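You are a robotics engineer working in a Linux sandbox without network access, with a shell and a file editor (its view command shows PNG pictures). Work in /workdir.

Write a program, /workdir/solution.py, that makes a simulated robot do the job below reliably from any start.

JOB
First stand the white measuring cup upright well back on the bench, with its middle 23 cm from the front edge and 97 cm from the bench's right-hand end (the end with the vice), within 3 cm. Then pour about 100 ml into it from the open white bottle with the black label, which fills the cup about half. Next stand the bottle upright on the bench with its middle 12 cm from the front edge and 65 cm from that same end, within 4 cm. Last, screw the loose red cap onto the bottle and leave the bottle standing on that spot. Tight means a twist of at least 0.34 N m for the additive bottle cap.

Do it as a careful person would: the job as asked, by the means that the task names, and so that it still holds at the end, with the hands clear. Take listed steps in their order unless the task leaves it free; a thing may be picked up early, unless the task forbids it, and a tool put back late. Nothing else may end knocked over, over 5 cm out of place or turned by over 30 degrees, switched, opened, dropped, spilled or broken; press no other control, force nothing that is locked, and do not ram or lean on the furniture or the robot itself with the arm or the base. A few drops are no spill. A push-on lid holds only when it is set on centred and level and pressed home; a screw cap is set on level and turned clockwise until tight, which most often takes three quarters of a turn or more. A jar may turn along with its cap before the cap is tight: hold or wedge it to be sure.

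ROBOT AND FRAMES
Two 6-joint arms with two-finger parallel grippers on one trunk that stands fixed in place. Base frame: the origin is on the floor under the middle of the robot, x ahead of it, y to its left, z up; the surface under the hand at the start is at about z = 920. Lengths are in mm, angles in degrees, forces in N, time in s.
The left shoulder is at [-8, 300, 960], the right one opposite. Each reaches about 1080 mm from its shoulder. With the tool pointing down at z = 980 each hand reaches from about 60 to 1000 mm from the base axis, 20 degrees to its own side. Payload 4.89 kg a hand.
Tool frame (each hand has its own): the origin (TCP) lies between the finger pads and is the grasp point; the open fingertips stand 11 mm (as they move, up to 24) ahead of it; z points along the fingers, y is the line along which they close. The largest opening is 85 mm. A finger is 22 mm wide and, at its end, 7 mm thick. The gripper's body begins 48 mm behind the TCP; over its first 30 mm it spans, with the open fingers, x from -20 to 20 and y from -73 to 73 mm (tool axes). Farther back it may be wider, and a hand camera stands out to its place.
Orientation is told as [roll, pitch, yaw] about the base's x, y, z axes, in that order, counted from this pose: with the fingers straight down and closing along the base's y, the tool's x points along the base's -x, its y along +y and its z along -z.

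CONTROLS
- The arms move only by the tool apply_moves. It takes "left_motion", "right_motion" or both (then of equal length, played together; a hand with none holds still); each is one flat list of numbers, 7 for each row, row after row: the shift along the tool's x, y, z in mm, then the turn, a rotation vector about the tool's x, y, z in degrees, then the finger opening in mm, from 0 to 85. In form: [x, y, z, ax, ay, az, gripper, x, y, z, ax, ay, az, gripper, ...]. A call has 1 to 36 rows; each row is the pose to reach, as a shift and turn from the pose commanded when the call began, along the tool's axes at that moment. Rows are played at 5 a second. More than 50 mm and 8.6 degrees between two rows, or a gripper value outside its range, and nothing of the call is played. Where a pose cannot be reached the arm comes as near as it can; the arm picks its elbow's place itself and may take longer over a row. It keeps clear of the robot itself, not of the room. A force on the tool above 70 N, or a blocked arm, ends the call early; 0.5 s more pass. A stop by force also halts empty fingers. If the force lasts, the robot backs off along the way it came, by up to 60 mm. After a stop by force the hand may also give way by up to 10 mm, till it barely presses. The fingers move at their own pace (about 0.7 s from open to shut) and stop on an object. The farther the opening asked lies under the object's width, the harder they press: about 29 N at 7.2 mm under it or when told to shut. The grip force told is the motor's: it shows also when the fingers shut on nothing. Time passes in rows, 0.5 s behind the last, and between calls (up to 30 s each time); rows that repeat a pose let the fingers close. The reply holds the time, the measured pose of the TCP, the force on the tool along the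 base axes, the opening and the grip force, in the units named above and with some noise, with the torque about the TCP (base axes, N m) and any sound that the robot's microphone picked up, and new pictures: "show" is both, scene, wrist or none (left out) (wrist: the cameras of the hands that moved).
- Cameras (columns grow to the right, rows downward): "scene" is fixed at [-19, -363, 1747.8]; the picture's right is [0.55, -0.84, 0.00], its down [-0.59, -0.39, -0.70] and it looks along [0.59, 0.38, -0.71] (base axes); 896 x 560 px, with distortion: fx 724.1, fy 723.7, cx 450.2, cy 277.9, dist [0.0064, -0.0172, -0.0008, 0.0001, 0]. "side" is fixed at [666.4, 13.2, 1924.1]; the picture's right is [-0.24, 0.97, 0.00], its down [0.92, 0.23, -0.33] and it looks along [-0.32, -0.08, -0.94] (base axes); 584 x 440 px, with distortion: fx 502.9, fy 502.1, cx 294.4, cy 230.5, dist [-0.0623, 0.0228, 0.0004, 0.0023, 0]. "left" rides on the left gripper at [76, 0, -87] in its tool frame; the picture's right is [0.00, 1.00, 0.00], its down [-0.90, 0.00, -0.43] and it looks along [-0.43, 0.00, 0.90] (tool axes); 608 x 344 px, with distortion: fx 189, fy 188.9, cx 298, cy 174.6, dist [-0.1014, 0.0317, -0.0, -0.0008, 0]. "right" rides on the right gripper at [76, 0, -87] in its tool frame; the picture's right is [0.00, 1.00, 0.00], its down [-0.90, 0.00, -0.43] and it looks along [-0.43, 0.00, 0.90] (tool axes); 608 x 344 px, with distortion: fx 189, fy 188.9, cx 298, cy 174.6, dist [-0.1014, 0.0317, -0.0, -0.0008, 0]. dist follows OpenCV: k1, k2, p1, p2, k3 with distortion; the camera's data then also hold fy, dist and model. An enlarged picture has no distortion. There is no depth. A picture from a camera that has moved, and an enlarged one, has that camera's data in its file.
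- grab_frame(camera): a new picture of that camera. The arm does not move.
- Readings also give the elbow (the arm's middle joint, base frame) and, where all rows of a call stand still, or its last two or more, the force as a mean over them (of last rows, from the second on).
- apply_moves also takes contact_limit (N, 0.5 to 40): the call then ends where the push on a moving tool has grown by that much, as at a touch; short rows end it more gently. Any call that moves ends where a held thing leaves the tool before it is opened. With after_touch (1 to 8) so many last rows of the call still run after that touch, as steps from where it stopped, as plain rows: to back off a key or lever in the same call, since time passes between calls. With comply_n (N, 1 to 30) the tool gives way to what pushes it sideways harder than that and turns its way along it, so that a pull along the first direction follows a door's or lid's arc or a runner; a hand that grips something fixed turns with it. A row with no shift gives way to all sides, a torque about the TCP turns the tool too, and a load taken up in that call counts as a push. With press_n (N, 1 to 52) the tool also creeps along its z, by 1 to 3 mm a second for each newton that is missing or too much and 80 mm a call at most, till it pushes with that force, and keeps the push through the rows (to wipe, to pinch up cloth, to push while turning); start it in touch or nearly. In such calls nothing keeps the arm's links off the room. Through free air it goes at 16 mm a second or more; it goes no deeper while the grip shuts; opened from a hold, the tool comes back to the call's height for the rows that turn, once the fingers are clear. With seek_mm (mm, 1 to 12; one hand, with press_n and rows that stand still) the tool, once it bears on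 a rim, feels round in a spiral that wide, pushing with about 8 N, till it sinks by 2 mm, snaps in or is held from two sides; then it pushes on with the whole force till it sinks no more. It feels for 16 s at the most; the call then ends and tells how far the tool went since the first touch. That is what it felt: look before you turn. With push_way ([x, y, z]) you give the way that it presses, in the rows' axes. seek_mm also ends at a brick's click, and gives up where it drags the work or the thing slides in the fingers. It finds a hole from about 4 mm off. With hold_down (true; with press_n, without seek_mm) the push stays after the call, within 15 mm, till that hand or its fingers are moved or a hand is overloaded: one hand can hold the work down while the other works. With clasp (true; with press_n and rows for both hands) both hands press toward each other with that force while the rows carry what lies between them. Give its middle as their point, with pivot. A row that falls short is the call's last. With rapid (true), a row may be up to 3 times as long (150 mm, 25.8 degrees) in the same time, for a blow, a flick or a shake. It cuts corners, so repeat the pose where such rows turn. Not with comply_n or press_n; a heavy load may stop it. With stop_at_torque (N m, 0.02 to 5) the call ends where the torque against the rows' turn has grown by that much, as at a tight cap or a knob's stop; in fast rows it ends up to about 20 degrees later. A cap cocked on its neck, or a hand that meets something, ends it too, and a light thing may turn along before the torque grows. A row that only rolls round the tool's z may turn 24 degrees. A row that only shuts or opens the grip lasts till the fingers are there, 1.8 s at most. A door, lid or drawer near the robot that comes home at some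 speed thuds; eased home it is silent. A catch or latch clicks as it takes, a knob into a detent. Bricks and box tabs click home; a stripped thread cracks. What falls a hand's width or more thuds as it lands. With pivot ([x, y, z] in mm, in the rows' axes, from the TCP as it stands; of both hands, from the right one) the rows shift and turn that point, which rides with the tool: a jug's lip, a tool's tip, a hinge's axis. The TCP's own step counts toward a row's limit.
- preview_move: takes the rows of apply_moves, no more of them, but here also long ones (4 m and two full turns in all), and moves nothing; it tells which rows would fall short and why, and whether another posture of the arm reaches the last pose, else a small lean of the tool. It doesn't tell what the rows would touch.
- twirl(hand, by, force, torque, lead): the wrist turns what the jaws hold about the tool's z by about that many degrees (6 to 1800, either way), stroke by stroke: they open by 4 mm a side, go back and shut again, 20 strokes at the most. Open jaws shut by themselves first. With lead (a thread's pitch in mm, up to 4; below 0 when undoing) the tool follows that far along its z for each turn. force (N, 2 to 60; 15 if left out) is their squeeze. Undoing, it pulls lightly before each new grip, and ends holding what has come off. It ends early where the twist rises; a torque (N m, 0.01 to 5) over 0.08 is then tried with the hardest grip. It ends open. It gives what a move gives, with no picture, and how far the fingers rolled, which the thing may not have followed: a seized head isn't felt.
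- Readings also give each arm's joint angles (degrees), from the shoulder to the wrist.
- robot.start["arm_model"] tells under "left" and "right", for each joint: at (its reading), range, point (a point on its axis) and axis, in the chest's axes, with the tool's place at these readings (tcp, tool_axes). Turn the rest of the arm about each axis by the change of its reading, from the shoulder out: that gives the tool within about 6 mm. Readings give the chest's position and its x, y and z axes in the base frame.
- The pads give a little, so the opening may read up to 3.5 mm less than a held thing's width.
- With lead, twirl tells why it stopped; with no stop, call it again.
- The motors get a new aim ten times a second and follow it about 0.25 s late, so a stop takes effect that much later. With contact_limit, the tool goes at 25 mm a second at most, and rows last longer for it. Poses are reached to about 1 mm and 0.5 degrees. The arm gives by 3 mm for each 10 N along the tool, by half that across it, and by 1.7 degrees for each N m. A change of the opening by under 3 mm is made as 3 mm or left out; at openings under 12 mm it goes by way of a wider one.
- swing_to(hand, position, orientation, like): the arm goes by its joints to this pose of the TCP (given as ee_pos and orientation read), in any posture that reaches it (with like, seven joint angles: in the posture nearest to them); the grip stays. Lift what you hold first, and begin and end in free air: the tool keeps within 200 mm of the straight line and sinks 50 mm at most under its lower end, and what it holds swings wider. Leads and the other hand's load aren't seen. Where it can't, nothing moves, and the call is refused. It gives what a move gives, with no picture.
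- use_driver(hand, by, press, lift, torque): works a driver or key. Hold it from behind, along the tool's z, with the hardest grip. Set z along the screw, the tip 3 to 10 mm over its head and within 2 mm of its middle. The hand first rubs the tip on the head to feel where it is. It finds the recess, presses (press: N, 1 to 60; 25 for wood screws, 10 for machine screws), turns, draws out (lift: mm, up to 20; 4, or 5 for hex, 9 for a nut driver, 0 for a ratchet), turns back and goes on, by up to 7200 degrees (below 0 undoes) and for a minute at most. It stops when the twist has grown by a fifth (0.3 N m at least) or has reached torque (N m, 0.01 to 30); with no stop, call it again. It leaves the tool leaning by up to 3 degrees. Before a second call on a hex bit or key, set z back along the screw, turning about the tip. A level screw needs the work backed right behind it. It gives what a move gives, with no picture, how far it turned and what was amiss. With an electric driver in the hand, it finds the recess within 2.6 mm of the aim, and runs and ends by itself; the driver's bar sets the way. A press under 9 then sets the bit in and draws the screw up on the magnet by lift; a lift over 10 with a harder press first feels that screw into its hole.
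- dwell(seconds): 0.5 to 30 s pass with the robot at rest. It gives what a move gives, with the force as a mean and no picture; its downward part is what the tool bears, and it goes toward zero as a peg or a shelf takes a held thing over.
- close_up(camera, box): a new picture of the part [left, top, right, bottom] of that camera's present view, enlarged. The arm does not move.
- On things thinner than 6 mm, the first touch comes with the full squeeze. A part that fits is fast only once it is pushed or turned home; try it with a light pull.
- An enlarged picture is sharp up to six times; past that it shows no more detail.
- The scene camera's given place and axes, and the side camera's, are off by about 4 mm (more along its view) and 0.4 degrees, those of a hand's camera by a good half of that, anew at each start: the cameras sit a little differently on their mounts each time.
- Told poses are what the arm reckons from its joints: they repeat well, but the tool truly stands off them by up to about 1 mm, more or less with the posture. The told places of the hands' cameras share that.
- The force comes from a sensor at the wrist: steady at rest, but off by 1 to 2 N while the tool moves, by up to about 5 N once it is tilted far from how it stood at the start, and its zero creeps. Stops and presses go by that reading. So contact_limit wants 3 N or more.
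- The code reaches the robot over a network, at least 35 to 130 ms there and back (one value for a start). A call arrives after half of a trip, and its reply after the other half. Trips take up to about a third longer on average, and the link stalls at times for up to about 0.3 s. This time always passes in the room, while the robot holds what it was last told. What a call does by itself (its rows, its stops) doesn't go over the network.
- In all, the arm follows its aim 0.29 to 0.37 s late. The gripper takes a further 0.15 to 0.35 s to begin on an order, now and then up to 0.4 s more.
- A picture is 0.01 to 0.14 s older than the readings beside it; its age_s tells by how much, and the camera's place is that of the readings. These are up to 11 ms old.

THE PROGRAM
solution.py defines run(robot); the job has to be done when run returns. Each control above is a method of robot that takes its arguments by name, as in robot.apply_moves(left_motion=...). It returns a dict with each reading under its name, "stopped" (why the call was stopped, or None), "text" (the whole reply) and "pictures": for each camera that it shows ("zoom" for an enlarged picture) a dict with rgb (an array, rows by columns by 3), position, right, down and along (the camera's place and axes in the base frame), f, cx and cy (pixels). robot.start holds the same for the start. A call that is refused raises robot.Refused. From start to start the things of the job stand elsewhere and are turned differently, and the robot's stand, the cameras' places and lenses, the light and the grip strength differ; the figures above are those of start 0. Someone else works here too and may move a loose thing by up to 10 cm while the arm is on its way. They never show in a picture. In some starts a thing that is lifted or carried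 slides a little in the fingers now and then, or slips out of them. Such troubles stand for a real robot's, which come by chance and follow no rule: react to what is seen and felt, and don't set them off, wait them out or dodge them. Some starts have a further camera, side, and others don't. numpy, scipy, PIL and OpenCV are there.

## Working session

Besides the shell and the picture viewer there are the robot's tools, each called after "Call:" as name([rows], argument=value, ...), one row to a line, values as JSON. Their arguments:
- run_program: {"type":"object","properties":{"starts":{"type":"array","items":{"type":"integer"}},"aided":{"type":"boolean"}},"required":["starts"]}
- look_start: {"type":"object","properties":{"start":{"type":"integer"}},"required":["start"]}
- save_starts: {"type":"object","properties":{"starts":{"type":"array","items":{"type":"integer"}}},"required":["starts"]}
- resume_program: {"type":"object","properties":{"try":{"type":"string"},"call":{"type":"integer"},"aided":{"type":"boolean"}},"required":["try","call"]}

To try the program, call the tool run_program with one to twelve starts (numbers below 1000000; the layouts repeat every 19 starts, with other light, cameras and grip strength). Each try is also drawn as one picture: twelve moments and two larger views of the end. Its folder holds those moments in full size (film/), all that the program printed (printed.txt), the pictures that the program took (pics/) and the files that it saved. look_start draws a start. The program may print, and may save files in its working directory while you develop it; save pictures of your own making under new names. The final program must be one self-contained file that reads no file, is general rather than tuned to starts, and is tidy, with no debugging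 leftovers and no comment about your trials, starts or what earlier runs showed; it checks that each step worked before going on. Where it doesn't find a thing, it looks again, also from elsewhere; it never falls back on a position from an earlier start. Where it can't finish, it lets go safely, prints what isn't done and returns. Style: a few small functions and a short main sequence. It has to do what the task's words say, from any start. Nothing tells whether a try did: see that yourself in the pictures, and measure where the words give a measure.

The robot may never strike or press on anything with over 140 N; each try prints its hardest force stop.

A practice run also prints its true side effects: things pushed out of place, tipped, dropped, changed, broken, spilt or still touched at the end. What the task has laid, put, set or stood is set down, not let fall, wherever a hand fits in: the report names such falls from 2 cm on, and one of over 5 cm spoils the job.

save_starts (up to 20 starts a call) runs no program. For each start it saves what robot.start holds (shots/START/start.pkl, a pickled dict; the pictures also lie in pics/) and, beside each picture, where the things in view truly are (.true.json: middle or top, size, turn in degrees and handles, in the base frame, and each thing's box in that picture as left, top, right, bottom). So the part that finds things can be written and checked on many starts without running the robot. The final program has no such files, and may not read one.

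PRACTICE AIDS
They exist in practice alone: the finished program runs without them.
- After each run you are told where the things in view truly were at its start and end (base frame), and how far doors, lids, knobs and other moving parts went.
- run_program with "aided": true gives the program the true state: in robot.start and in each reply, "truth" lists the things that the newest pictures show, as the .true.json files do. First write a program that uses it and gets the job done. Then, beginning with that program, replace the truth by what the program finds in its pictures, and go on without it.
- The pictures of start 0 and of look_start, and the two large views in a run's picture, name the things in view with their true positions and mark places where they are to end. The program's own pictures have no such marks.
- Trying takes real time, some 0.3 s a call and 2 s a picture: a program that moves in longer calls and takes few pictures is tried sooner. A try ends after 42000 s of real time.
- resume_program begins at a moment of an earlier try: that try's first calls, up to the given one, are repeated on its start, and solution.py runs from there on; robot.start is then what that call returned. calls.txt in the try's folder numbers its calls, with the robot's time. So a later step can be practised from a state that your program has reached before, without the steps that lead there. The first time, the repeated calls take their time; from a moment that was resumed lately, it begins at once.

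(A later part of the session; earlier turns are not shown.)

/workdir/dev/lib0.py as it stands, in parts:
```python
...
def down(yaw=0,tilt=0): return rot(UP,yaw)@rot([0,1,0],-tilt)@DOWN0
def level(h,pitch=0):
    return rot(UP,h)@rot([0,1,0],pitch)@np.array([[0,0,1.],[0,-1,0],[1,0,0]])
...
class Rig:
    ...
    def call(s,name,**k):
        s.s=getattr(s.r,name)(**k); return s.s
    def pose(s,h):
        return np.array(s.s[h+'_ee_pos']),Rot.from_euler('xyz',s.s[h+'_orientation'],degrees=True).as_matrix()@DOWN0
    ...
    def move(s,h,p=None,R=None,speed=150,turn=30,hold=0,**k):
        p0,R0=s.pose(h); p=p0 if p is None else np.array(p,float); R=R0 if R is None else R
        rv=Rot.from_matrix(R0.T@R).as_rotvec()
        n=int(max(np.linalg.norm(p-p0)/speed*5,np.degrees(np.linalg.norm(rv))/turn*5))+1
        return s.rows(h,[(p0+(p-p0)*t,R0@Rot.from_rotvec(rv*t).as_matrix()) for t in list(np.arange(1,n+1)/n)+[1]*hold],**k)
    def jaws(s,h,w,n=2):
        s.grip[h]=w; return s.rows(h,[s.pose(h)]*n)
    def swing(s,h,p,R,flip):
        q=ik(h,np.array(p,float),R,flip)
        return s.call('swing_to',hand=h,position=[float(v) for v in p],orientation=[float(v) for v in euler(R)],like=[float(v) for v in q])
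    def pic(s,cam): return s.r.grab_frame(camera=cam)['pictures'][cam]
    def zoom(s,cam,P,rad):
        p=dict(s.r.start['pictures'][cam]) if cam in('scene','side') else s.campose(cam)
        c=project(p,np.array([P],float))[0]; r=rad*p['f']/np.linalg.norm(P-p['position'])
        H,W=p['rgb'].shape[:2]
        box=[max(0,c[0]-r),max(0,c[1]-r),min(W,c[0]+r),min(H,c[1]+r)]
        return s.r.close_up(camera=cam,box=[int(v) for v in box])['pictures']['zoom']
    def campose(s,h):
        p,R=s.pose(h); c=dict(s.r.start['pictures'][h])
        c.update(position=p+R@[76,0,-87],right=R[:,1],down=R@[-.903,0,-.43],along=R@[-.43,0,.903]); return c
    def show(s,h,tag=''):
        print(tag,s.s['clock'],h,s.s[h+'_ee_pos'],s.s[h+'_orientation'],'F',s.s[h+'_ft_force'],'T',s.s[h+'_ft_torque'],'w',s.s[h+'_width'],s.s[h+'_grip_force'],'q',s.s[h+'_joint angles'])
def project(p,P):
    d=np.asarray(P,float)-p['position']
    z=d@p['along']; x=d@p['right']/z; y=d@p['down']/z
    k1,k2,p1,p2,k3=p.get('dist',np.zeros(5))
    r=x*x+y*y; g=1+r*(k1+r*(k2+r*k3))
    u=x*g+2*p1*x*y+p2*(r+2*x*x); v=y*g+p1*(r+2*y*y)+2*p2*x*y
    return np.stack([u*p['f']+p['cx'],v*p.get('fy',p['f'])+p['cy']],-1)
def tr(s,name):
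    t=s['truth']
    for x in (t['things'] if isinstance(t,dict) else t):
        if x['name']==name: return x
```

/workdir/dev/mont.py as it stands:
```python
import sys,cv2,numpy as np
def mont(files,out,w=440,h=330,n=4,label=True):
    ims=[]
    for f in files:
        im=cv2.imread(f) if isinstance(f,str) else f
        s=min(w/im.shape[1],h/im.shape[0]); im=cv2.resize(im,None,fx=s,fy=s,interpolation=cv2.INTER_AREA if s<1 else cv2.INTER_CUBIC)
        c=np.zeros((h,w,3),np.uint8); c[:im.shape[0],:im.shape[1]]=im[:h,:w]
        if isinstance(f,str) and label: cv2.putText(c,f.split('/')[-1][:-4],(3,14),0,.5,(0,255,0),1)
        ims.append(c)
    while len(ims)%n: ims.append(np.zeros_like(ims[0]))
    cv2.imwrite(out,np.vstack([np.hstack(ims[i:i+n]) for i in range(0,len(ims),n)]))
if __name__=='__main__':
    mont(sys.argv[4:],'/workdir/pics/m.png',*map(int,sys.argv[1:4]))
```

View /workdir/pics/o.png

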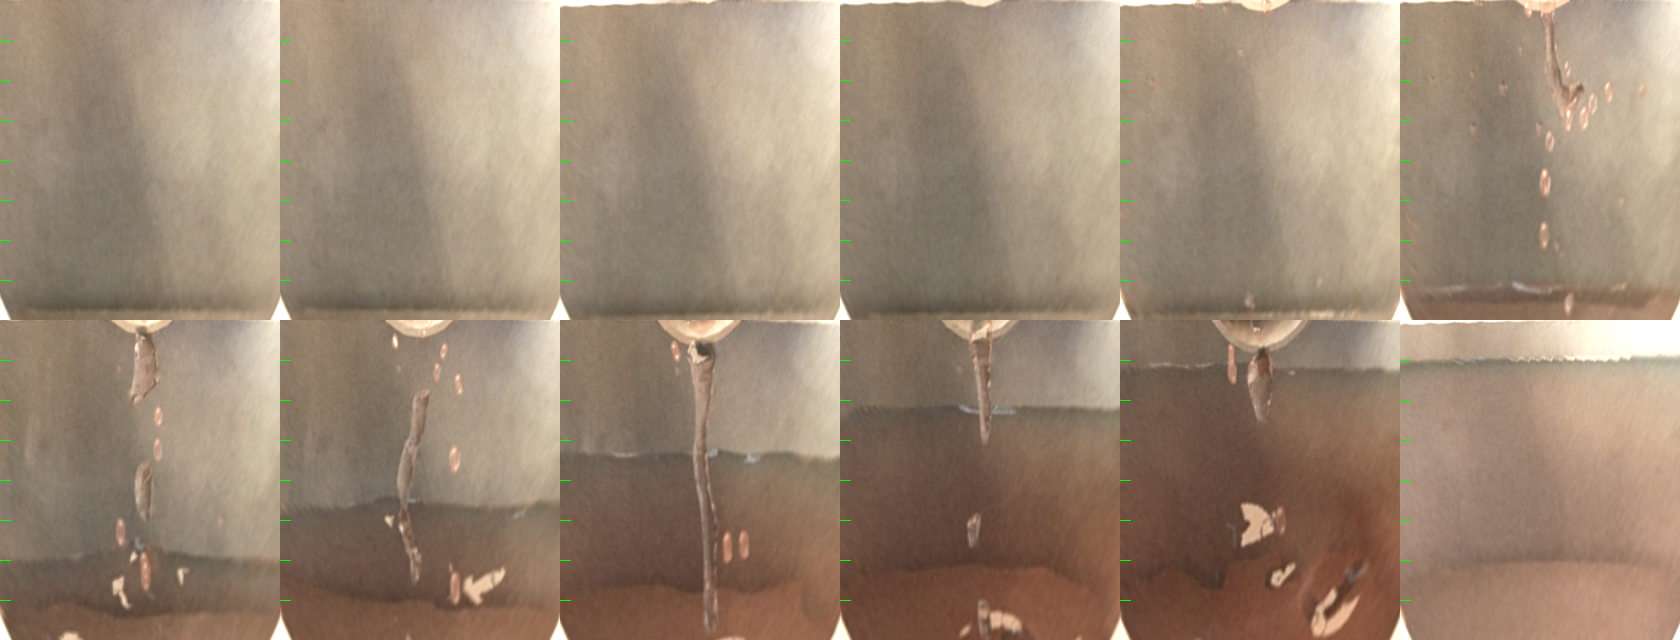

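```bash
cd /workdir; cat >> dev/lib0.py <<'E'
import time
T0=time.time()
def stamp(g,tag): print('##',tag,'sim',g.s['clock'],'wall',round(time.time()-T0),flush=True)
def extra(s):
    keys=('left_','right_','chest','clock')
    return ' | '.join(l for l in s['text'].split('\n') if not l.startswith(keys))
E
cat > dev/e3.py <<'E'
def run(robot):
    g=Rig(robot)
    bot=np.array(tr(g.s,'additive bottle')['centre']); cap=np.array(tr(g.s,'additive bottle cap')['centre'])
    g.move('left',[450,300,1300],speed=240); g.move('right',[450,-300,1300],speed=240); stamp(g,'moved')
    g.swing('right',[450,-250,1300],level(0),True); stamp(g,'swing')
    R=level(0); z=R[:,2]
    g.move('right',[*(bot-90*z)[:2],1250],R,speed=240); g.move('right',[*(bot-90*z)[:2],1020],R,speed=240)
    g.move('right',[*bot[:2],1020],R,speed=100); g.jaws('right',0,2); g.show('right'); stamp(g,'grasp')
    g.move('right',[*bot[:2],1045],R,speed=50); stamp(g,'lift')
    g.move('right',[500,-120,1045],R,speed=80); stamp(g,'carry')
    g.move('right',[500,-120,1012],R,contact_limit=5); g.show('right'); print(extra(g.s)); stamp(g,'down')
    g.jaws('right',85); g.move('right',[410,-120,1022],R); g.move('right',[410,-200,1300],R,speed=240);stamp(g,'away')
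    g.swing('right',[450,-350,1300],down(0),False); stamp(g,'swing')
    g.swing('left',[450,200,1300],level(-45),True); g.show('left');stamp(g,'swing')
    g.pic('right'); bot=np.array([500,-120,1020.]); stamp(g,'pic')
    R=level(-45); z=R[:,2]
    g.move('left',[*(bot-90*z)[:2],1250],R,speed=240); g.move('left',[*(bot-90*z)[:2],1010],R,speed=240); g.pic('left')
    g.move('left',[*bot[:2],1010],R,speed=100); g.jaws('left',0,2); g.show('left'); stamp(g,'hold')
    g.grip['right']=60
    g.move('right',[*cap[:2],1200],down(0),speed=240); g.move('right',[*cap[:2],1000],down(0),speed=240); g.zoom('right',cap,45)
    g.move('right',[*cap[:2],944],down(0),speed=80); g.show('right'); g.jaws('right',0); g.show('right'); g.pic('right'); stamp(g,'cap')
    g.move('right',[*cap[:2],1180],down(0),speed=120); g.pic('right')
    g.move('right',[*bot[:2],1180],down(0),speed=120); g.zoom('right',np.array([500,-120,1140.]),50); g.zoom('left',np.array([500,-120,1130.]),45)
    g.move('right',[*bot[:2],1152],down(0),speed=60); g.show('right'); g.zoom('left',np.array([500,-120,1120.]),40); stamp(g,'over')
    g.move('right',[*bot[:2],1122],down(0),contact_limit=5,speed=15); g.show('right'); g.show('left'); print(extra(g.s)); g.zoom('left',np.array([500,-120,1120.]),40); stamp(g,'on')
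    for i in range(4):
        g.call('twirl',hand='right',by=180,force=20,torque=0.5,lead=3); g.show('right'); print(extra(g.s)); g.zoom('left',np.array([500,-120,1120.]),40); stamp(g,'twirl')
        print(tr(g.call('grab_frame',camera='left'),'additive bottle cap'))
E
cat dev/lib0.py dev/e3.py > solution.py
```

```text
(no output)
```

Call:
run_program(starts=[1], aided=true)

```text
start 1: the program ran to its end; ended at 120 s after 48 calls; force stops 0; side effects: additive bottle is still touched; picture: runs/005_start1/film.png
truly, at the start (base frame, mm): measuring cup middle [508.0, 94.0, 960.0], turned 92.0 degrees; long workbench top [830.0, 450.0, 920.0], turned -180.0 degrees; additive bottle middle [569.0, -84.0, 1020.0], turned -35.0 degrees; additive bottle cap middle [520.0, -300.0, 929.0], turned 180.0 degrees
truly, at the end (base frame, mm): measuring cup middle [508.0, 94.0, 960.0], turned 92.0 degrees; long workbench top [830.0, 450.0, 920.0], turned -180.0 degrees; additive bottle middle [500.0, -120.0, 1020.0], turned -34.0 degrees; additive bottle cap middle [500.0, -120.0, 1130.0], turned -88.0 degrees; carburettor middle [700.0, 40.0, 949.0], turned -90.0 degrees; piece of chain middle [760.0, -200.0, 925.0], turned -95.0 degrees; bench vice screw handle middle [708.0, -314.0, 1001.0], turned to 840.0 degrees (shut 0.0, open 4800.0); spark plug middle [683.0, 142.0, 930.0], turned -100.0 degrees; ratchet middle [826.0, -62.0, 934.0], turned -93.0 degrees; bench vice jaw middle [785.0, -320.0, 999.0], slid to 14.0 (shut 0.0, open 80.0); sooty spark plug middle [783.0, 142.0, 930.0], turned -85.0 degrees; bolt middle [875.0, -1.0, 945.0], turned -90.0 degrees; socket middle [694.0, 230.0, 938.0], turned -88.0 degrees;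 nut middle [876.0, 44.0, 925.0], turned -90.0 degrees
truly, parts that move: bench vice screw handle turns from 0 (shut) to 4800 (open) degrees: 840 at the start, 840 to 840 on the way, 840 at the end; bench vice jaw slides from 0 (shut) to 80 (open) mm: 14 at the start, 14 to 14 on the way, 14 at the end; chain splitter ram slides from 0 (shut) to 28 (open) mm: -0 at the start, -0 to -0 on the way, -0 at the end; socket case lid turns from 0 (shut) to 115 (open) degrees: -0 at the start, -0 to -0 on the way, -0 at the end
2, 0.4] F [0.3, -0.3, 0.6] T [0.03, 0.07, 0.01] w 36.8 27.8 q [19.6, 3.0, 0.0, 85.6, 88.9, 89.9, 19.2]
## over sim 55.7 wall 77
STOP right stopped in row 4 (right hand): the force on the tool changed by as much as was asked; the commanded pose now lies on the row's line, as far along as the tool got
 57.2 right [500.3, -119.7, 1147.4] [0.0, -0.1, 0.4] F [0.5, 0.6, 1.1] T [-0.16, 0.12, 0.0] w 36.8 27.8 q [19.8, 3.2, 0.0, 86.1, 89.4, 90.0, 19.3]
 57.2 left [500.4, -120.0, 1009.5] [-14.3, 89.7, 120.7] F [1.2, -0.9, -0.3] T [0.01, -0.04, -0.14] w 60.9 27.4 q [36.9, 18.8, 0.0, 111.2, 39.7, -81.9, -0.1]
right joints allow a turn about the tool's z of: [150.0, -190.0] | stopped in row 4 (right hand): the force on the tool changed by as much as was asked; the commanded pose now lies on the row's line, as far along as the tool got
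## on sim 57.2 wall 80
 76.7 right [499.6, -119.5, 1145.6] [-0.2, 0.0, 0.5] F [0.1, 0.4, -0.3] T [-0.06, 0.03, -0.01] w 54.8 0.0 q [19.9, 3.2, 0.0, 86.3, 89.5, 90.2, 19.4]
fingers rolled: 180.0 | strokes: 3
## twirl sim 76.7 wall 113
{'name': 'additive bottle cap', 'centre': [500.0, -120.0, 1131.0], 'size': [37.0, 37.0, 18.0], 'yaw': 1.0, 'tilt': 0, 'foot_top_z': [1122.0, 1140.0]}
 92.7 right [499.8, -119.1, 1145.1] [-0.1, -0.1, -89.2] F [0.3, 0.1, -0.5] T [-0.01, 0.04, 0.0] w 54.8 0.1 q [19.8, 3.3, 0.0, 86.3, 89.4, 90.1, 109.0]
fingers rolled: 78.0 | strokes: 3 | stopped: the twist at the wrist rose to the torque asked for
## twirl sim 92.7 wall 142
{'name': 'additive bottle cap', 'centre': [500.0, -120.0, 1130.0], 'size': [37.0, 37.0, 18.0], 'yaw': -88.0, 'tilt': 0, 'foot_top_z': [1120.0, 1139.0]}
 105.9 right [499.6, -119.1, 1145.4] [0.1, 0.0, -91.8] F [0.1, 0.4, -0.3] T [-0.07, 0.02, -0.01] w 55.1 0.0 q [19.8, 3.1, 0.0, 86.5, 89.7, 90.0, 111.6]
fingers rolled: 0.0 | strokes: 2 | stopped: the twist at the wrist rose to the torque asked for
## twirl sim 105.9 wall 166
{'name': 'additive bottle cap', 'centre': [500.0, -120.0, 1130.0], 'size': [37.0, 37.0, 18.0], 'yaw': -88.0, 'tilt': 0, 'foot_top_z': [1121.0, 1139.0]}
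 119.7 right [499.5, -119.1, 1146.0] [0.3, 0.2, -94.2] F [0.0, 0.1, 0.2] T [-0.02, 0.03, -0.01] w 55.1 0.0 q [19.8, 2.9, 0.0, 86.6, 90.0, 89.9, 114.0]
fingers rolled: 0.0 | strokes: 2 | stopped: the twist at the wrist rose to the torque asked for
## twirl sim 119.7 wall 192
{'name': 'additive bottle cap', 'centre': [500.0, -120.0, 1130.0], 'size': [37.0, 37.0, 18.0], 'yaw': -88.0, 'tilt': 0, 'foot_top_z': [1121.0, 1139.0]}
```

```bash
cd /workdir; cut -c1-330 runs/005_start1/printed.txt; python3 dev/mont.py 450 255 4 $(ls runs/005_start1/pics/*.png | grep -v 000_)
```

```text
## moved sim 3.3 wall 3
## swing sim 8.0 wall 7
 15.1 right [569.6, -84.1, 1020.2] [176.3, 89.8, -3.5] F [-2.7, -0.9, -0.6] T [0.01, -0.04, 0.0] w 61.5 27.3 q [33.2, 14.5, 0.0, 115.5, 40.2, -123.0, -0.1]
## grasp sim 15.1 wall 16
## lift sim 16.5 wall 18
## carry sim 18.5 wall 21
STOP right stopped in row 2 (right hand): the force on the tool changed by as much as was asked; the commanded pose now lies on the row's line, as far along as the tool got
 20.5 right [500.3, -119.6, 1020.4] [170.2, 89.7, -9.9] F [-2.4, -0.9, -0.2] T [0.04, -0.11, 0.01] w 61.5 27.4 q [34.8, 5.9, 0.0, 126.3, 42.6, -125.0, -0.2]
right joints allow a turn about the tool's z of: [170.0, -170.0] | stopped in row 2 (right hand): the force on the tool changed by as much as was asked; the commanded pose now lies on the row's line, as far along as the tool got
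## down sim 20.5 wall 25
## away sim 25.7 wall 30
## swing sim 30.8 wall 35
 33.8 left [450.1, 199.7, 1300.0] [-104.0, 89.7, 30.9] F [1.6, -2.3, -0.1] T [0.04, 0.03, 0.03] w 85.3 0.0 q [-24.0, -29.0, 0.0, 109.0, -9.8, -20.9, -0.1]
## swing sim 33.8 wall 38
## pic sim 33.8 wall 39
 42.0 left [500.5, -119.9, 1009.5] [-5.8, 89.7, 129.3] F [2.0, -1.8, 0.1] T [0.07, 0.02, -0.08] w 60.9 27.3 q [36.9, 18.8, 0.0, 111.2, 39.6, -81.9, -0.1]
## hold sim 42.0 wall 49
 46.6 right [520.2, -299.6, 944.0] [0.0, 0.1, -0.1] F [-0.2, 0.5, -0.2] T [-0.06, -0.02, 0.01] w 60.0 0.0 q [-1.7, 2.6, 0.0, 117.9, 120.3, 90.0, -1.6]
 49.0 right [520.1, -299.5, 944.0] [-0.1, 0.0, -0.1] F [-0.1, 0.5, -0.6] T [-0.07, -0.01, 0.0] w 36.8 27.3 q [-1.7, 2.5, 0.0, 117.9, 120.5, 90.1, -1.6]
## cap sim 49.0 wall 62
 55.7 right [500.1, -120.8, 1152.2] [0.1, -0.2, 0.4] F [0.3, -0.3, 0.6] T [0.03, 0.07, 0.01] w 36.8 27.8 q [19.6, 3.0, 0.0, 85.6, 88.9, 89.9, 19.2]
## over sim 55.7 wall 77
STOP right stopped in row 4 (right hand): the force on the tool changed by as much as was asked; the commanded pose now lies on the row's line, as far along as the tool got
 57.2 right [500.3, -119.7, 1147.4] [0.0, -0.1, 0.4] F [0.5, 0.6, 1.1] T [-0.16, 0.12, 0.0] w 36.8 27.8 q [19.8, 3.2, 0.0, 86.1, 89.4, 90.0, 19.3]
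 57.2 left [500.4, -120.0, 1009.5] [-14.3, 89.7, 120.7] F [1.2, -0.9, -0.3] T [0.01, -0.04, -0.14] w 60.9 27.4 q [36.9, 18.8, 0.0, 111.2, 39.7, -81.9, -0.1]
right joints allow a turn about the tool's z of: [150.0, -190.0] | stopped in row 4 (right hand): the force on the tool changed by as much as was asked; the commanded pose now lies on the row's line, as far along as the tool got
## on sim 57.2 wall 80
 76.7 right [499.6, -119.5, 1145.6] [-0.2, 0.0, 0.5] F [0.1, 0.4, -0.3] T [-0.06, 0.03, -0.01] w 54.8 0.0 q [19.9, 3.2, 0.0, 86.3, 89.5, 90.2, 19.4]
fingers rolled: 180.0 | strokes: 3
## twirl sim 76.7 wall 113
{'name': 'additive bottle cap', 'centre': [500.0, -120.0, 1131.0], 'size': [37.0, 37.0, 18.0], 'yaw': 1.0, 'tilt': 0, 'foot_top_z': [1122.0, 1140.0]}
 92.7 right [499.8, -119.1, 1145.1] [-0.1, -0.1, -89.2] F [0.3, 0.1, -0.5] T [-0.01, 0.04, 0.0] w 54.8 0.1 q [19.8, 3.3, 0.0, 86.3, 89.4, 90.1, 109.0]
fingers rolled: 78.0 | strokes: 3 | stopped: the twist at the wrist rose to the torque asked for
## twirl sim 92.7 wall 142
{'name': 'additive bottle cap', 'centre': [500.0, -120.0, 1130.0], 'size': [37.0, 37.0, 18.0], 'yaw': -88.0, 'tilt': 0, 'foot_top_z': [1120.0, 1139.0]}
 105.9 right [499.6, -119.1, 1145.4] [0.1, 0.0, -91.8] F [0.1, 0.4, -0.3] T [-0.07, 0.02, -0.01] w 55.1 0.0 q [19.8, 3.1, 0.0, 86.5, 89.7, 90.0, 111.6]
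fingers rolled: 0.0 | strokes: 2 | stopped: the twist at the wrist rose to the torque asked for
## twirl sim 105.9 wall 166
{'name': 'additive bottle cap', 'centre': [500.0, -120.0, 1130.0], 'size': [37.0, 37.0, 18.0], 'yaw': -88.0, 'tilt': 0, 'foot_top_z': [1121.0, 1139.0]}
 119.7 right [499.5, -119.1, 1146.0] [0.3, 0.2, -94.2] F [0.0, 0.1, 0.2] T [-0.02, 0.03, -0.01] w 55.1 0.0 q [19.8, 2.9, 0.0, 86.6, 90.0, 89.9, 114.0]
fingers rolled: 0.0 | strokes: 2 | stopped: the twist at the wrist rose to the torque asked for
## twirl sim 119.7 wall 192
{'name': 'additive bottle cap', 'centre': [500.0, -120.0, 1130.0], 'size': [37.0, 37.0, 18.0], 'yaw': -88.0, 'tilt': 0, 'foot_top_z': [1121.0, 1139.0]}
```

View /workdir/pics/m.png

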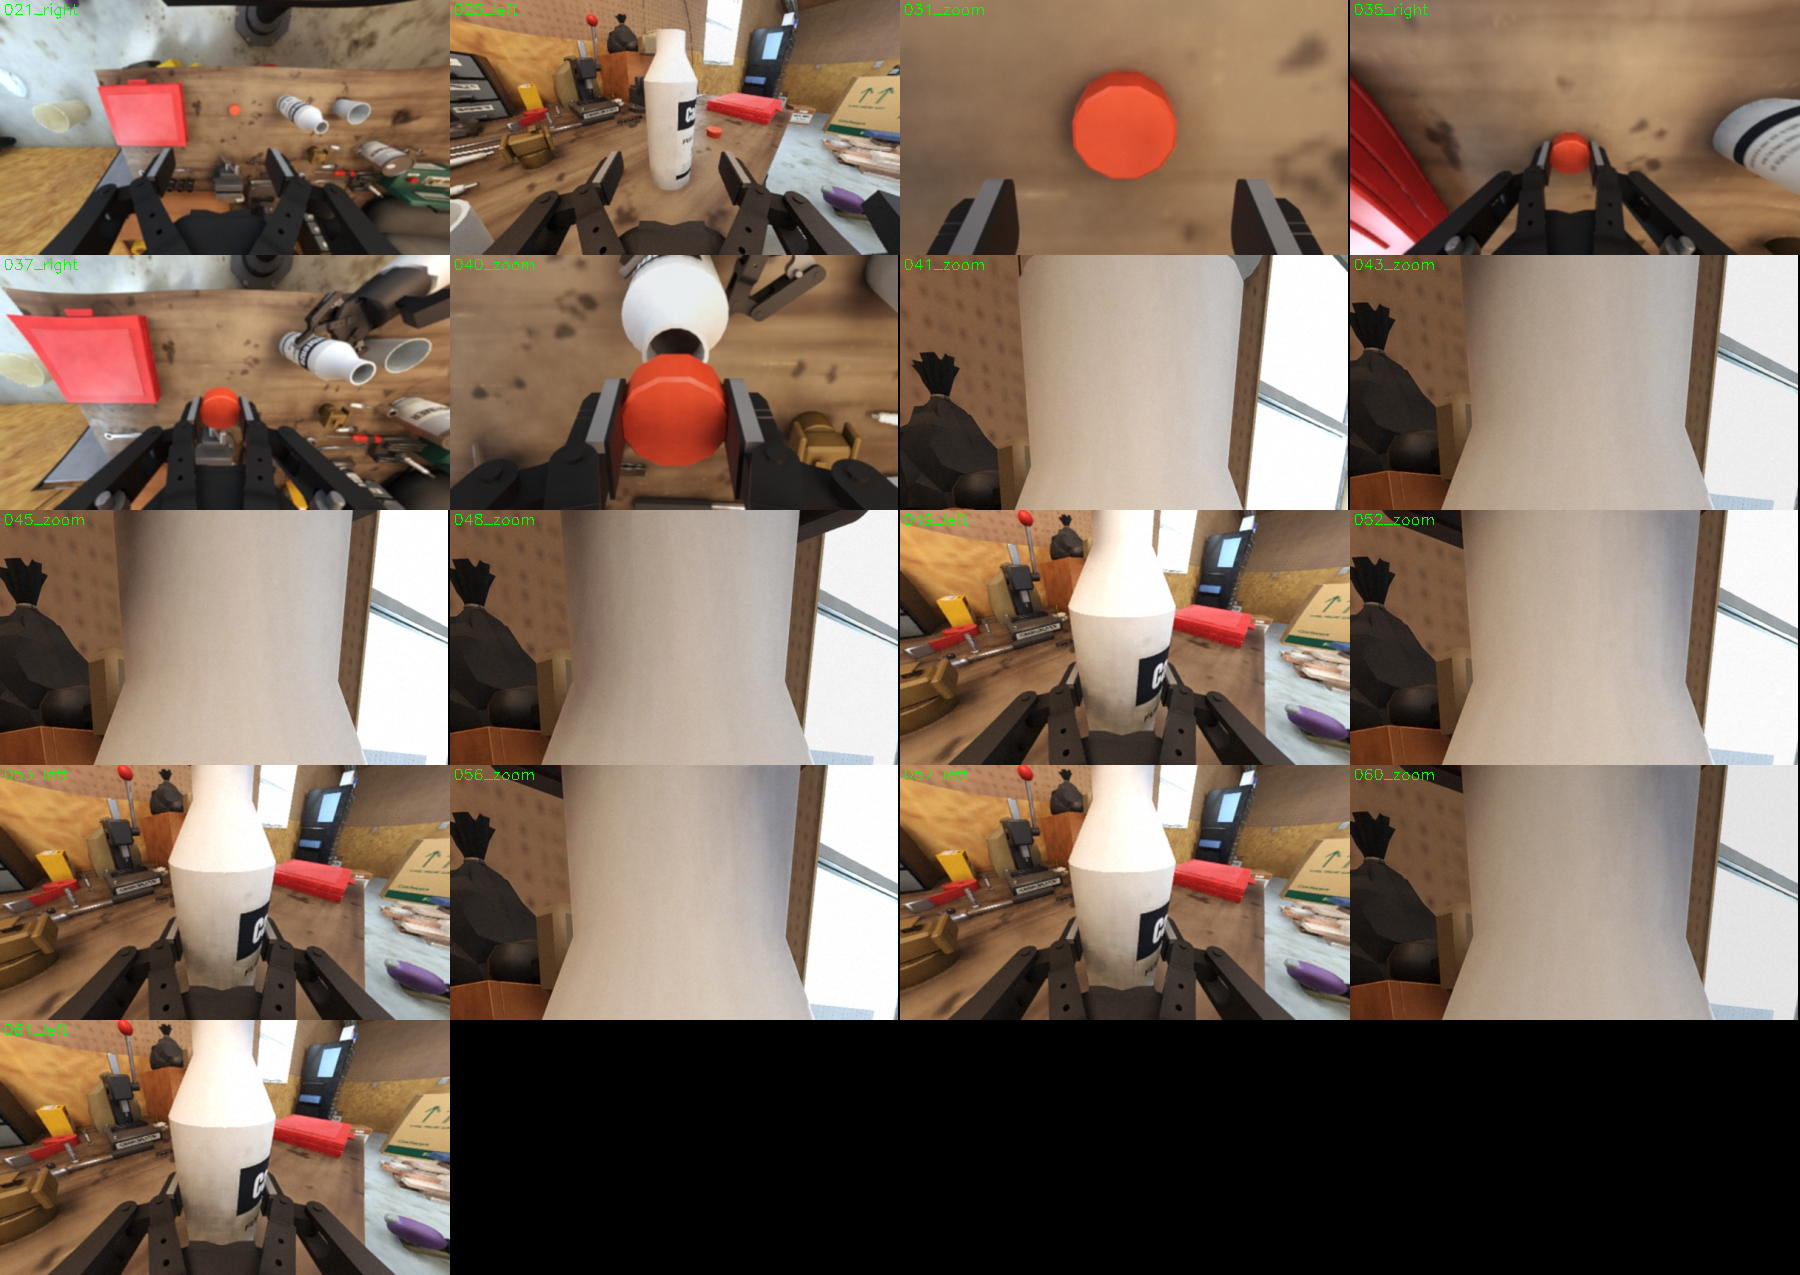

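```bash
cd /workdir; cat > dev/e4.py <<'E'
LOG=[]; W={}
NAMES={'measuring cup':'cup','additive bottle':'bottle','additive bottle cap':'cap'}
def note(g,tag,cam,s):
    p=list(s['pictures'].values())[0]
    ch=''
    for t in s['truth']:
        if t['name'] in NAMES:
            n=NAMES[t['name']]; c=np.array(t['centre'])
            if n not in W or np.abs(c-W[n]).max()>1.5 or t['tilt']: ch+=f" {n}={c} tilt {t['tilt']}"
            W[n]=c
        if t['name']=='long workbench': W['corner']=np.array(t['top'][:2])-[450,1220]
    LOG.append(dict(tag=tag,cam=cam,pic=p,W=dict(W),truth=s['truth'],s={k:v for k,v in s.items() if k.startswith(('left_','right_','clock'))}))
    print(tag,s['clock'],s.get(cam+'_ee_pos'),s.get(cam+'_width'),s.get(cam+'_grip_force'),ch)
def pic(g,cam,tag): note(g,tag,cam,g.r.grab_frame(camera=cam))
def zoom(g,cam,P,rad,tag):
    p=g.campose(cam); c=project(p,np.array([P],float))[0]; r=rad*p['f']/np.linalg.norm(P-p['position'])
    note(g,tag,cam,g.r.close_up(camera=cam,box=[int(v) for v in (max(0,c[0]-r),max(0,c[1]-r),min(608,c[0]+r),min(344,c[1]+r))]))
def yawfor(c,b):
    def sc(y):
        R=down(y); cl=min(np.linalg.norm((c+R@[a,d,0]-b)[:2])-r-32 for a,d,r in((0,55,25),(0,-55,25),(0,0,42),(80,0,28)))
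        return min(cl,40)-.05*abs(y)
    return max(range(-120,121,15),key=sc)
def body(g):
    for c in('scene','side','left','right'):
        if c in g.s['pictures']: note(g,'start',c,{**g.s,'pictures':{c:g.s['pictures'][c]}})
    mv=lambda h,xy,z,R=None,speed=240,**k: g.move(h,[xy[0],xy[1],z],R,speed=speed,turn=40,**k)
    mv('left',(580,170),1300); pic(g,'left','A'); mv('right',(580,-230),1300); pic(g,'right','A')
    mv('right',(500,-580),1300); pic(g,'right','B'); mv('left',(500,400),1300); pic(g,'left','B')
    corner=W.get('corner',W['cap'][:2]-[140,470]); goal=corner+[230,970]; bgoal=corner+[120,650]
    for k in range(3):
        for z in (1170,1110,1050):
            for j in range(3):
                c=W['cup'].copy(); R=down(yawfor(c,W['bottle'])); mv('left',c,z,R); pic(g,'left',f'cup{z}')
                if np.linalg.norm(c-W['cup'])<2: break
        zoom(g,'left',c+[0,0,40],55,'cupzoom')
        mv('left',c,980,R,100); pic(g,'left','cupat'); g.jaws('left',64); pic(g,'left','cupheld')
        path=[(c,1005),((min(c[0],corner[0]+190),c[1]),1005)]
        if c[1]<W['bottle'][1]: path+=[((corner[0]+50,c[1]),1005),((corner[0]+50,W['bottle'][1]+100),1005)]
        path+=[((goal[0]-40,goal[1]-40),1005),(goal,1005)]
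        for xy,z in path:
            mv('left',xy,z,R,100); pic(g,'left','cupcarry')
            if g.s['stopped']: break
        lost=g.s['stopped']
        if lost: print(extra(g.s))
        else: mv('left',goal,975,R,contact_limit=4)
        g.jaws('left',85); mv('left',g.pose('left')[0],1170,R); pic(g,'left','cupafter')
        if not lost: break
    mv('left',goal+[46,120],1100,down(0)); zoom(g,'left',np.array([*goal,980]),60,'watch')
    mv('right',(450,-350),1300); g.swing('right',[470,-300,1300],level(0),True); pic(g,'right','flipped')
    R=level(0); z=R[:,2]
    for k in range(3):
        for back,h in ((100,1230),(100,1120),(100,1020),(60,1020)):
            for j in range(3):
                b=W['bottle'].copy(); mv('right',b-back*z,h,R); pic(g,'right',f'bot{back}_{h}')
                if np.linalg.norm(b-W['bottle'])<2: break
        mv('right',b,1020,R,100); pic(g,'right','botat'); g.jaws('right',0); pic(g,'right','botheld')
        for xy in (b,(min(b[0],corner[0]+190),b[1]),goal-[20,106],bgoal):
            mv('right',xy,1045,R,80); pic(g,'right','botcarry')
            if g.s['stopped']: break
        lost=g.s['stopped']
        if lost: print(extra(g.s))
        else: mv('right',bgoal,1012,R,contact_limit=5)
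        g.jaws('right',85); mv('right',g.pose('right')[0]-80*z,1022,R); pic(g,'right','botafter')
        if not lost: break
    mv('right',bgoal-[80,80],1300); g.swing('right',[450,-400,1300],down(0),False); pic(g,'right','back')
    mv('left',(480,250),1300); g.swing('left',[450,200,1300],level(-45),True)
    R=level(-45); z=R[:,2]
    for back,h in ((100,1230),(100,1035),(60,1035)):
        for j in range(3):
            b=W['bottle'].copy(); mv('left',b-back*z,h,R); pic(g,'left',f'hold{back}_{h}')
            if np.linalg.norm(b-W['bottle'])<2: break
    mv('left',b,1035,R,100); g.jaws('left',0); pic(g,'left','holding')
    for k in range(3):
        g.grip['right']=60
        for h in (1170,1080,1000):
            for j in range(3):
                c=W['cap'].copy(); R=down(yawfor(c,W['bottle'])); mv('right',c,h,R); pic(g,'right',f'cap{h}')
                if np.linalg.norm(c-W['cap'])<2: break
        zoom(g,'right',c,45,'capzoom')
        mv('right',c,944,R,80); g.jaws('right',0); zoom(g,'right',c,45,'capheld')
        for xy,h in ((c,970),(c,1175),(b+R[:,0]*-30,1175)):
            mv('right',xy,h,R,120); zoom(g,'right',g.pose('right')[0]-[0,0,20],50,'capcarry')
            if g.s['stopped']: break
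        if not g.s['stopped']: break
        print(extra(g.s)); pic(g,'right','caplost')
    mv('right',b,1155,R,60); pic(g,'left','over'); mv('right',b,1135,R,15,contact_limit=5); pic(g,'left','on')
def run(robot):
    try: body(Rig(robot))
    finally:
        pickle.dump(LOG,open('log.pkl','wb')); print('wall',round(time.time()-T0),T0); print(' '*2600)
E
cat dev/lib0.py dev/e4.py > solution.py
```

```text
(no output)
```

Call:
run_program(starts=[20,21,22,23,24,25], aided=true)

```text
start 20: the program crashed; ended at 2 s after 2 calls; force stops 0; side effects: none; picture: runs/006_start20/film.png
truly, at the start (base frame, mm): measuring cup middle [508.0, 94.0, 960.0], turned 92.0 degrees; long workbench top [830.0, 450.0, 920.0], turned -180.0 degrees; additive bottle middle [569.0, -84.0, 1020.0], turned -35.0 degrees; spark plug middle [683.0, 142.0, 930.0], turned -100.0 degrees; carburettor middle [700.0, 40.0, 949.0], turned -90.0 degrees; socket middle [694.0, 230.0, 938.0], turned -88.0 degrees; paint tin middle [700.0, 300.0, 975.0], turned -90.0 degrees; sooty spark plug middle [783.0, 142.0, 930.0], turned -85.0 degrees
truly, at the end (base frame, mm): measuring cup middle [508.0, 94.0, 960.0], turned 92.0 degrees; long workbench top [830.0, 450.0, 920.0], turned -180.0 degrees; additive bottle middle [569.0, -84.0, 1020.0], turned -35.0 degrees; paint tin middle [700.0, 300.0, 975.0], turned -90.0 degrees; spark plug middle [683.0, 142.0, 930.0], turned -100.0 degrees; socket middle [694.0, 230.0, 938.0], turned -88.0 degrees; carburettor middle [700.0, 40.0, 949.0], turned -90.0 degrees; sooty spark plug middle [783.0, 142.0, 930.0], turned -85.0 degrees; socket middle [693.0, 381.0, 937.0], turned -86.0 degrees; screwdriver middle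 [821.0, 176.0, 931.0], turned -93.0 degrees
                                                                                                                                                                                                                                                                                                                                                                                                                                                                                                                                                                                                                                                                                                                                                                                                                                                                                                                                                                                                                                                                                                                                                                                                                                                                                                                                                                                                                                                                                                                                                                                                                                                                                    
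Traceback (most recent call last):
  File "solution.py", line 173, in run
    try: body(Rig(robot))
         ~~~~^^^^^^^^^^^^
  File "solution.py", line 112, in body
    mv('left',(580,170),1300); pic(g,'left','A'); mv('right',(580,-230),1300); pic(g,'right','A')
                               ~~~^^^^^^^^^^^^^^
  File "solution.py", line 99, in pic
    def pic(g,cam,tag): note(g,tag,cam,g.r.grab_frame(camera=cam))
                        ~~~~^^^^^^^^^^^^^^^^^^^^^^^^^^^^^^^^^^^^^^
  File "solution.py", line 98, in note
    print(tag,s['clock'],s.get(cam+'_ee_pos'),s.get(cam+'_width'),s.get(cam+'_grip_force'),ch)
              ~^^^^^^^^^
KeyError: 'clock'

start 21: the program crashed; ended at 2 s after 2 calls; force stops 0; side effects: none; picture: runs/006_start21/film.png
truly, at the start (base frame, mm): measuring cup middle [520.0, 210.0, 960.0], turned 99.0 degrees; long workbench top [830.0, 450.0, 920.0], turned 180.0 degrees; additive bottle middle [529.0, -128.0, 1020.0], turned -79.0 degrees; additive bottle cap middle [520.0, -300.0, 929.0], turned 180.0 degrees; bench vice screw handle middle [708.0, -314.0, 1001.0], turned to 840.0 degrees (shut 0.0, open 4800.0); bench vice jaw middle [785.0, -320.0, 999.0], slid to 14.0 (shut 0.0, open 80.0); spark plug middle [683.0, 142.0, 930.0], turned -100.0 degrees; carburettor middle [700.0, 40.0, 949.0], turned -90.0 degrees; paint tin middle [700.0, 300.0, 975.0], turned -90.0 degrees; socket middle [694.0, 230.0, 938.0], turned -88.0 degrees; piece of chain middle [760.0, -200.0, 925.0], turned -95.0 degrees; sooty spark plug middle [783.0, 141.0, 930.0], turned -85.0 degrees
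truly, at the end (base frame, mm): measuring cup middle [520.0, 210.0, 960.0], turned 99.0 degrees; long workbench top [830.0, 450.0, 920.0], turned 180.0 degrees; additive bottle middle [529.0, -128.0, 1020.0], turned -79.0 degrees; additive bottle cap middle [520.0, -300.0, 929.0], turned 180.0 degrees; bench vice screw handle middle [708.0, -314.0, 1001.0], turned to 840.0 degrees (shut 0.0, open 4800.0); paint tin middle [700.0, 300.0, 975.0], turned -90.0 degrees; bench vice jaw middle [785.0, -320.0, 999.0], slid to 14.0 (shut 0.0, open 80.0); spark plug middle [683.0, 142.0, 930.0], turned -100.0 degrees; socket middle [694.0, 230.0, 938.0], turned -88.0 degrees; carburettor middle [700.0, 40.0, 949.0], turned -90.0 degrees; piece of chain middle [760.0, -200.0, 925.0], turned -95.0 degrees; sooty spark plug middle [783.0, 141.0, 930.0], turned -85.0 degrees; socket middle [693.0, 381.0, 937.0], turned -86.0 degrees; screwdriver middle [821.0, 175.0, 931.0], turned -93.0 degrees
truly, parts that move: bench vice screw handle turns from 0 (shut) to 4800 (open) degrees: 840 at the start, 840 to 840 on the way, 840 at the end; bench vice jaw slides from 0 (shut) to 80 (open) mm: 14 at the start, 14 to 14 on the way, 14 at the end
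                                                                                                                                                                                                                                                                                                                                                                                                                                                                                                                                                                                                                                                                                                                                                                                                                                                                                                                                                                                                                                                                                                                                                                                                                                                                                                                                                                                                                                                                                                                                                                                                                                                                                    
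Traceback (most recent call last):
  File "solution.py", line 173, in run
    try: body(Rig(robot))
         ~~~~^^^^^^^^^^^^
  File "solution.py", line 112, in body
    mv('left',(580,170),1300); pic(g,'left','A'); mv('right',(580,-230),1300); pic(g,'right','A')
                               ~~~^^^^^^^^^^^^^^
  File "solution.py", line 99, in pic
    def pic(g,cam,tag): note(g,tag,cam,g.r.grab_frame(camera=cam))
                        ~~~~^^^^^^^^^^^^^^^^^^^^^^^^^^^^^^^^^^^^^^
  File "solution.py", line 98, in note
    print(tag,s['clock'],s.get(cam+'_ee_pos'),s.get(cam+'_width'),s.get(cam+'_grip_force'),ch)
              ~^^^^^^^^^
KeyError: 'clock'

start 22: the program crashed; ended at 2 s after 2 calls; force stops 0; side effects: none; picture: runs/006_start22/film.png
truly, at the start (base frame, mm): measuring cup middle [553.0, -225.0, 960.0], turned 78.0 degrees; long workbench top [830.0, 450.0, 920.0], turned -180.0 degrees; additive bottle middle [741.0, -47.0, 1020.0], turned 89.0 degrees; additive bottle cap middle [520.0, -300.0, 929.0], turned 180.0 degrees
truly, at the end (base frame, mm): measuring cup middle [553.0, -225.0, 960.0], turned 78.0 degrees; long workbench top [830.0, 450.0, 920.0], turned -180.0 degrees; additive bottle middle [741.0, -47.0, 1020.0], turned 89.0 degrees; paint tin middle [700.0, 300.0, 975.0], turned -90.0 degrees; spark plug middle [683.0, 142.0, 930.0], turned -100.0 degrees; socket middle [694.0, 230.0, 938.0], turned -88.0 degrees; carburettor middle [700.0, 40.0, 949.0], turned -90.0 degrees; additive bottle cap middle [520.0, -300.0, 929.0], turned 180.0 degrees; sooty spark plug middle [783.0, 142.0, 930.0], turned -85.0 degrees; socket middle [693.0, 381.0, 937.0], turned -86.0 degrees; screwdriver middle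 [821.0, 176.0, 931.0], turned -93.0 degrees
                                                                                                                                                                                                                                                                                                                                                                                                                                                                                                                                                                                                                                                                                                                                                                                                                                                                                                                                                                                                                                                                                                                                                                                                                                                                                                                                                                                                                                                                                                                                                                                                                                                                                    
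Traceback (most recent call last):
  File "solution.py", line 173, in run
    try: body(Rig(robot))
         ~~~~^^^^^^^^^^^^
  File "solution.py", line 112, in body
    mv('left',(580,170),1300); pic(g,'left','A'); mv('right',(580,-230),1300); pic(g,'right','A')
                               ~~~^^^^^^^^^^^^^^
  File "solution.py", line 99, in pic
    def pic(g,cam,tag): note(g,tag,cam,g.r.grab_frame(camera=cam))
                        ~~~~^^^^^^^^^^^^^^^^^^^^^^^^^^^^^^^^^^^^^^
  File "solution.py", line 98, in note
    print(tag,s['clock'],s.get(cam+'_ee_pos'),s.get(cam+'_width'),s.get(cam+'_grip_force'),ch)
              ~^^^^^^^^^
KeyError: 'clock'

start 23: the program crashed; ended at 2 s after 2 calls; force stops 0; side effects: none; picture: runs/006_start23/film.png
truly, at the start (base frame, mm): measuring cup middle [673.0, -51.0, 960.0], turned 10.0 degrees; long workbench top [830.0, 450.0, 920.0], turned -180.0 degrees; additive bottle middle [568.0, -224.0, 1020.0], turned -107.0 degrees; additive bottle cap middle [520.0, -300.0, 929.0], turned 180.0 degrees; carburettor middle [700.0, 40.0, 949.0], turned -90.0 degrees; spark plug middle [683.0, 142.0, 930.0], turned -100.0 degrees
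truly, at the end (base frame, mm): measuring cup middle [673.0, -51.0, 960.0], turned 10.0 degrees; long workbench top [830.0, 450.0, 920.0], turned -180.0 degrees; additive bottle middle [568.0, -224.0, 1020.0], turned -107.0 degrees; paint tin middle [700.0, 300.0, 975.0], turned -90.0 degrees; spark plug middle [683.0, 142.0, 930.0], turned -100.0 degrees; socket middle [694.0, 230.0, 938.0], turned -88.0 degrees; carburettor middle [700.0, 40.0, 949.0], turned -90.0 degrees; additive bottle cap middle [520.0, -300.0, 929.0], turned 180.0 degrees; sooty spark plug middle [783.0, 142.0, 930.0], turned -85.0 degrees; socket middle [693.0, 381.0, 937.0], turned -86.0 degrees; screwdriver middle [821.0, 176.0, 931.0], turned -93.0 degrees
                                                                                                                                                                                                                                                                                                                                                                                                                                                                                                                                                                                                                                                                                                                                                                                                                                                                                                                                                                                                                                                                                                                                                                                                                                                                                                                                                                                                                                                                                                                                                                                                                                                                                    
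Traceback (most recent call last):
  File "solution.py", line 173, in run
    try: body(Rig(robot))
         ~~~~^^^^^^^^^^^^
  File "solution.py", line 112, in body
    mv('left',(580,170),1300); pic(g,'left','A'); mv('right',(580,-230),1300); pic(g,'right','A')
                               ~~~^^^^^^^^^^^^^^
  File "solution.py", line 99, in pic
    def pic(g,cam,tag): note(g,tag,cam,g.r.grab_frame(camera=cam))
                        ~~~~^^^^^^^^^^^^^^^^^^^^^^^^^^^^^^^^^^^^^^
  File "solution.py", line 98, in note
    print(tag,s['clock'],s.get(cam+'_ee_pos'),s.get(cam+'_width'),s.get(cam+'_grip_force'),ch)
              ~^^^^^^^^^
KeyError: 'clock'

start 24: the program crashed; ended at 2 s after 2 calls; force stops 0; side effects: none; picture: runs/006_start24/film.png
truly, at the start (base frame, mm): measuring cup middle [611.0, 115.0, 960.0], turned 177.0 degrees; long workbench top [830.0, 450.0, 920.0], turned 180.0 degrees; additive bottle middle [577.0, -229.0, 1020.0], turned -5.0 degrees; additive bottle cap middle [520.0, -300.0, 929.0], turned 180.0 degrees; bench vice screw handle middle [708.0, -314.0, 1001.0], turned to 840.0 degrees (shut 0.0, open 4800.0); carburettor middle [700.0, 40.0, 949.0], turned -90.0 degrees
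truly, at the end (base frame, mm): measuring cup middle [611.0, 115.0, 960.0], turned 177.0 degrees; long workbench top [830.0, 450.0, 920.0], turned 180.0 degrees; additive bottle middle [577.0, -229.0, 1020.0], turned -5.0 degrees; paint tin middle [700.0, 300.0, 975.0], turned -90.0 degrees; additive bottle cap middle [520.0, -300.0, 929.0], turned 180.0 degrees; spark plug middle [683.0, 142.0, 930.0], turned -100.0 degrees; socket middle [694.0, 230.0, 938.0], turned -88.0 degrees; carburettor middle [700.0, 40.0, 949.0], turned -90.0 degrees; sooty spark plug middle [783.0, 141.0, 930.0], turned -85.0 degrees; bench vice screw handle middle [708.0, -314.0, 1001.0], turned to 840.0 degrees (shut 0.0, open 4800.0); socket middle [693.0, 381.0, 937.0], turned -86.0 degrees; screwdriver middle [821.0, 175.0, 931.0], turned -93.0 degrees
truly, parts that move: bench vice screw handle turns from 0 (shut) to 4800 (open) degrees: 840 at the start, 840 to 840 on the way, 840 at the end
                                                                                                                                                                                                                                                                                                                                                                                                                                                                                                                                                                                                                                                                                                                                                                                                                                                                                                                                                                                                                                                                                                                                                                                                                                                                                                                                                                                                                                                        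                                                                                                                                                                                                                            
Traceback (most recent call last):
  File "solution.py", line 173, in run
    try: body(Rig(robot))
         ~~~~^^^^^^^^^^^^
  File "solution.py", line 112, in body
    mv('left',(580,170),1300); pic(g,'left','A'); mv('right',(580,-230),1300); pic(g,'right','A')
                               ~~~^^^^^^^^^^^^^^
  File "solution.py", line 99, in pic
    def pic(g,cam,tag): note(g,tag,cam,g.r.grab_frame(camera=cam))
                        ~~~~^^^^^^^^^^^^^^^^^^^^^^^^^^^^^^^^^^^^^^
  File "solution.py", line 98, in note
    print(tag,s['clock'],s.get(cam+'_ee_pos'),s.get(cam+'_width'),s.get(cam+'_grip_force'),ch)
              ~^^^^^^^^^
KeyError: 'clock'

start 25: the program crashed; ended at 2 s after 2 calls; force stops 0; side effects: none; picture: runs/006_start25/film.png
truly, at the start (base frame, mm): measuring cup middle [520.0, 135.0, 960.0], turned 7.0 degrees; additive bottle middle [537.0, -148.0, 1020.0], turned 118.0 degrees; additive bottle cap middle [520.0, -300.0, 929.0], turned 180.0 degrees; carburettor middle [700.0, 40.0, 949.0], turned -90.0 degrees; spark plug middle [683.0, 142.0, 930.0], turned -100.0 degrees
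truly, at the end (base frame, mm): measuring cup middle [520.0, 135.0, 960.0], turned 7.0 degrees; long workbench top [830.0, 450.0, 920.0], turned -180.0 degrees; additive bottle middle [537.0, -148.0, 1020.0], turned 118.0 degrees; paint tin middle [700.0, 300.0, 975.0], turned -90.0 degrees; spark plug middle [683.0, 142.0, 930.0], turned -100.0 degrees; socket middle [694.0, 230.0, 938.0], turned -88.0 degrees; carburettor middle [700.0, 40.0, 949.0], turned -90.0 degrees; sooty spark plug middle [783.0, 142.0, 930.0], turned -85.0 degrees; additive bottle cap middle [520.0, -300.0, 929.0], turned 180.0 degrees; socket middle [693.0, 381.0, 937.0], turned -86.0 degrees; screwdriver middle [821.0, 176.0, 931.0], turned -93.0 degrees
                                                                                                                                                                                                                                                                                                                                                                                                                                                                                                                                                                                                                                                                                                                                                                                                                                                                                                                                                                                                                                                                                                                                                                                                                                                                                                                                                                                                                                                                                                                                                                                                                                                                                    
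Traceback (most recent call last):
  File "solution.py", line 173, in run
    try: body(Rig(robot))
         ~~~~^^^^^^^^^^^^
  File "solution.py", line 112, in body
    mv('left',(580,170),1300); pic(g,'left','A'); mv('right',(580,-230),1300); pic(g,'right','A')
                               ~~~^^^^^^^^^^^^^^
  File "solution.py", line 99, in pic
    def pic(g,cam,tag): note(g,tag,cam,g.r.grab_frame(camera=cam))
                        ~~~~^^^^^^^^^^^^^^^^^^^^^^^^^^^^^^^^^^^^^^
  File "solution.py", line 98, in note
    print(tag,s['clock'],s.get(cam+'_ee_pos'),s.get(cam+'_width'),s.get(cam+'_grip_force'),ch)
              ~^^^^^^^^^
KeyError: 'clock'
```

```bash
cd /workdir; grep -H wall runs/0*_start2?/printed.txt
```

```text
runs/006_start20/printed.txt:wall 3 1798539797.3437872
runs/006_start21/printed.txt:wall 3 1798539797.2247717
runs/006_start22/printed.txt:wall 3 1798539844.6402755
runs/006_start23/printed.txt:wall 3 1798539846.3244715
runs/006_start24/printed.txt:wall 3 1798539794.9929657
runs/006_start25/printed.txt:wall 3 1798539796.4881587
```

```bash
cd /workdir; python3 - <<'E'
s=open('dev/e4.py').read()
s=s.replace("s={k:v for k,v in s.items() if k.startswith(('left_','right_','clock'))}))","s={k:v for k,v in g.s.items() if k.startswith(('left_','right_','clock'))})); s=g.s")
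s=s.replace("print('wall',round(time.time()-T0),T0); print(' '*2600)","print('wall',round(time.time()-T0),T0); sys.stdout.flush()")
s=s.replace("    try: body(Rig(robot))","    import sys; sys.stdout=open('out.txt','w')\n    try: body(Rig(robot))")
s=s.replace("corner=W.get('corner',W['cap'][:2]-[140,470])","corner=W['corner'] if 'corner' in W else W['cap'][:2]-[140,470]")
open('dev/e4.py','w').write(s)
E
cat dev/lib0.py dev/e4.py > solution.py
```

```text
(no output)
```

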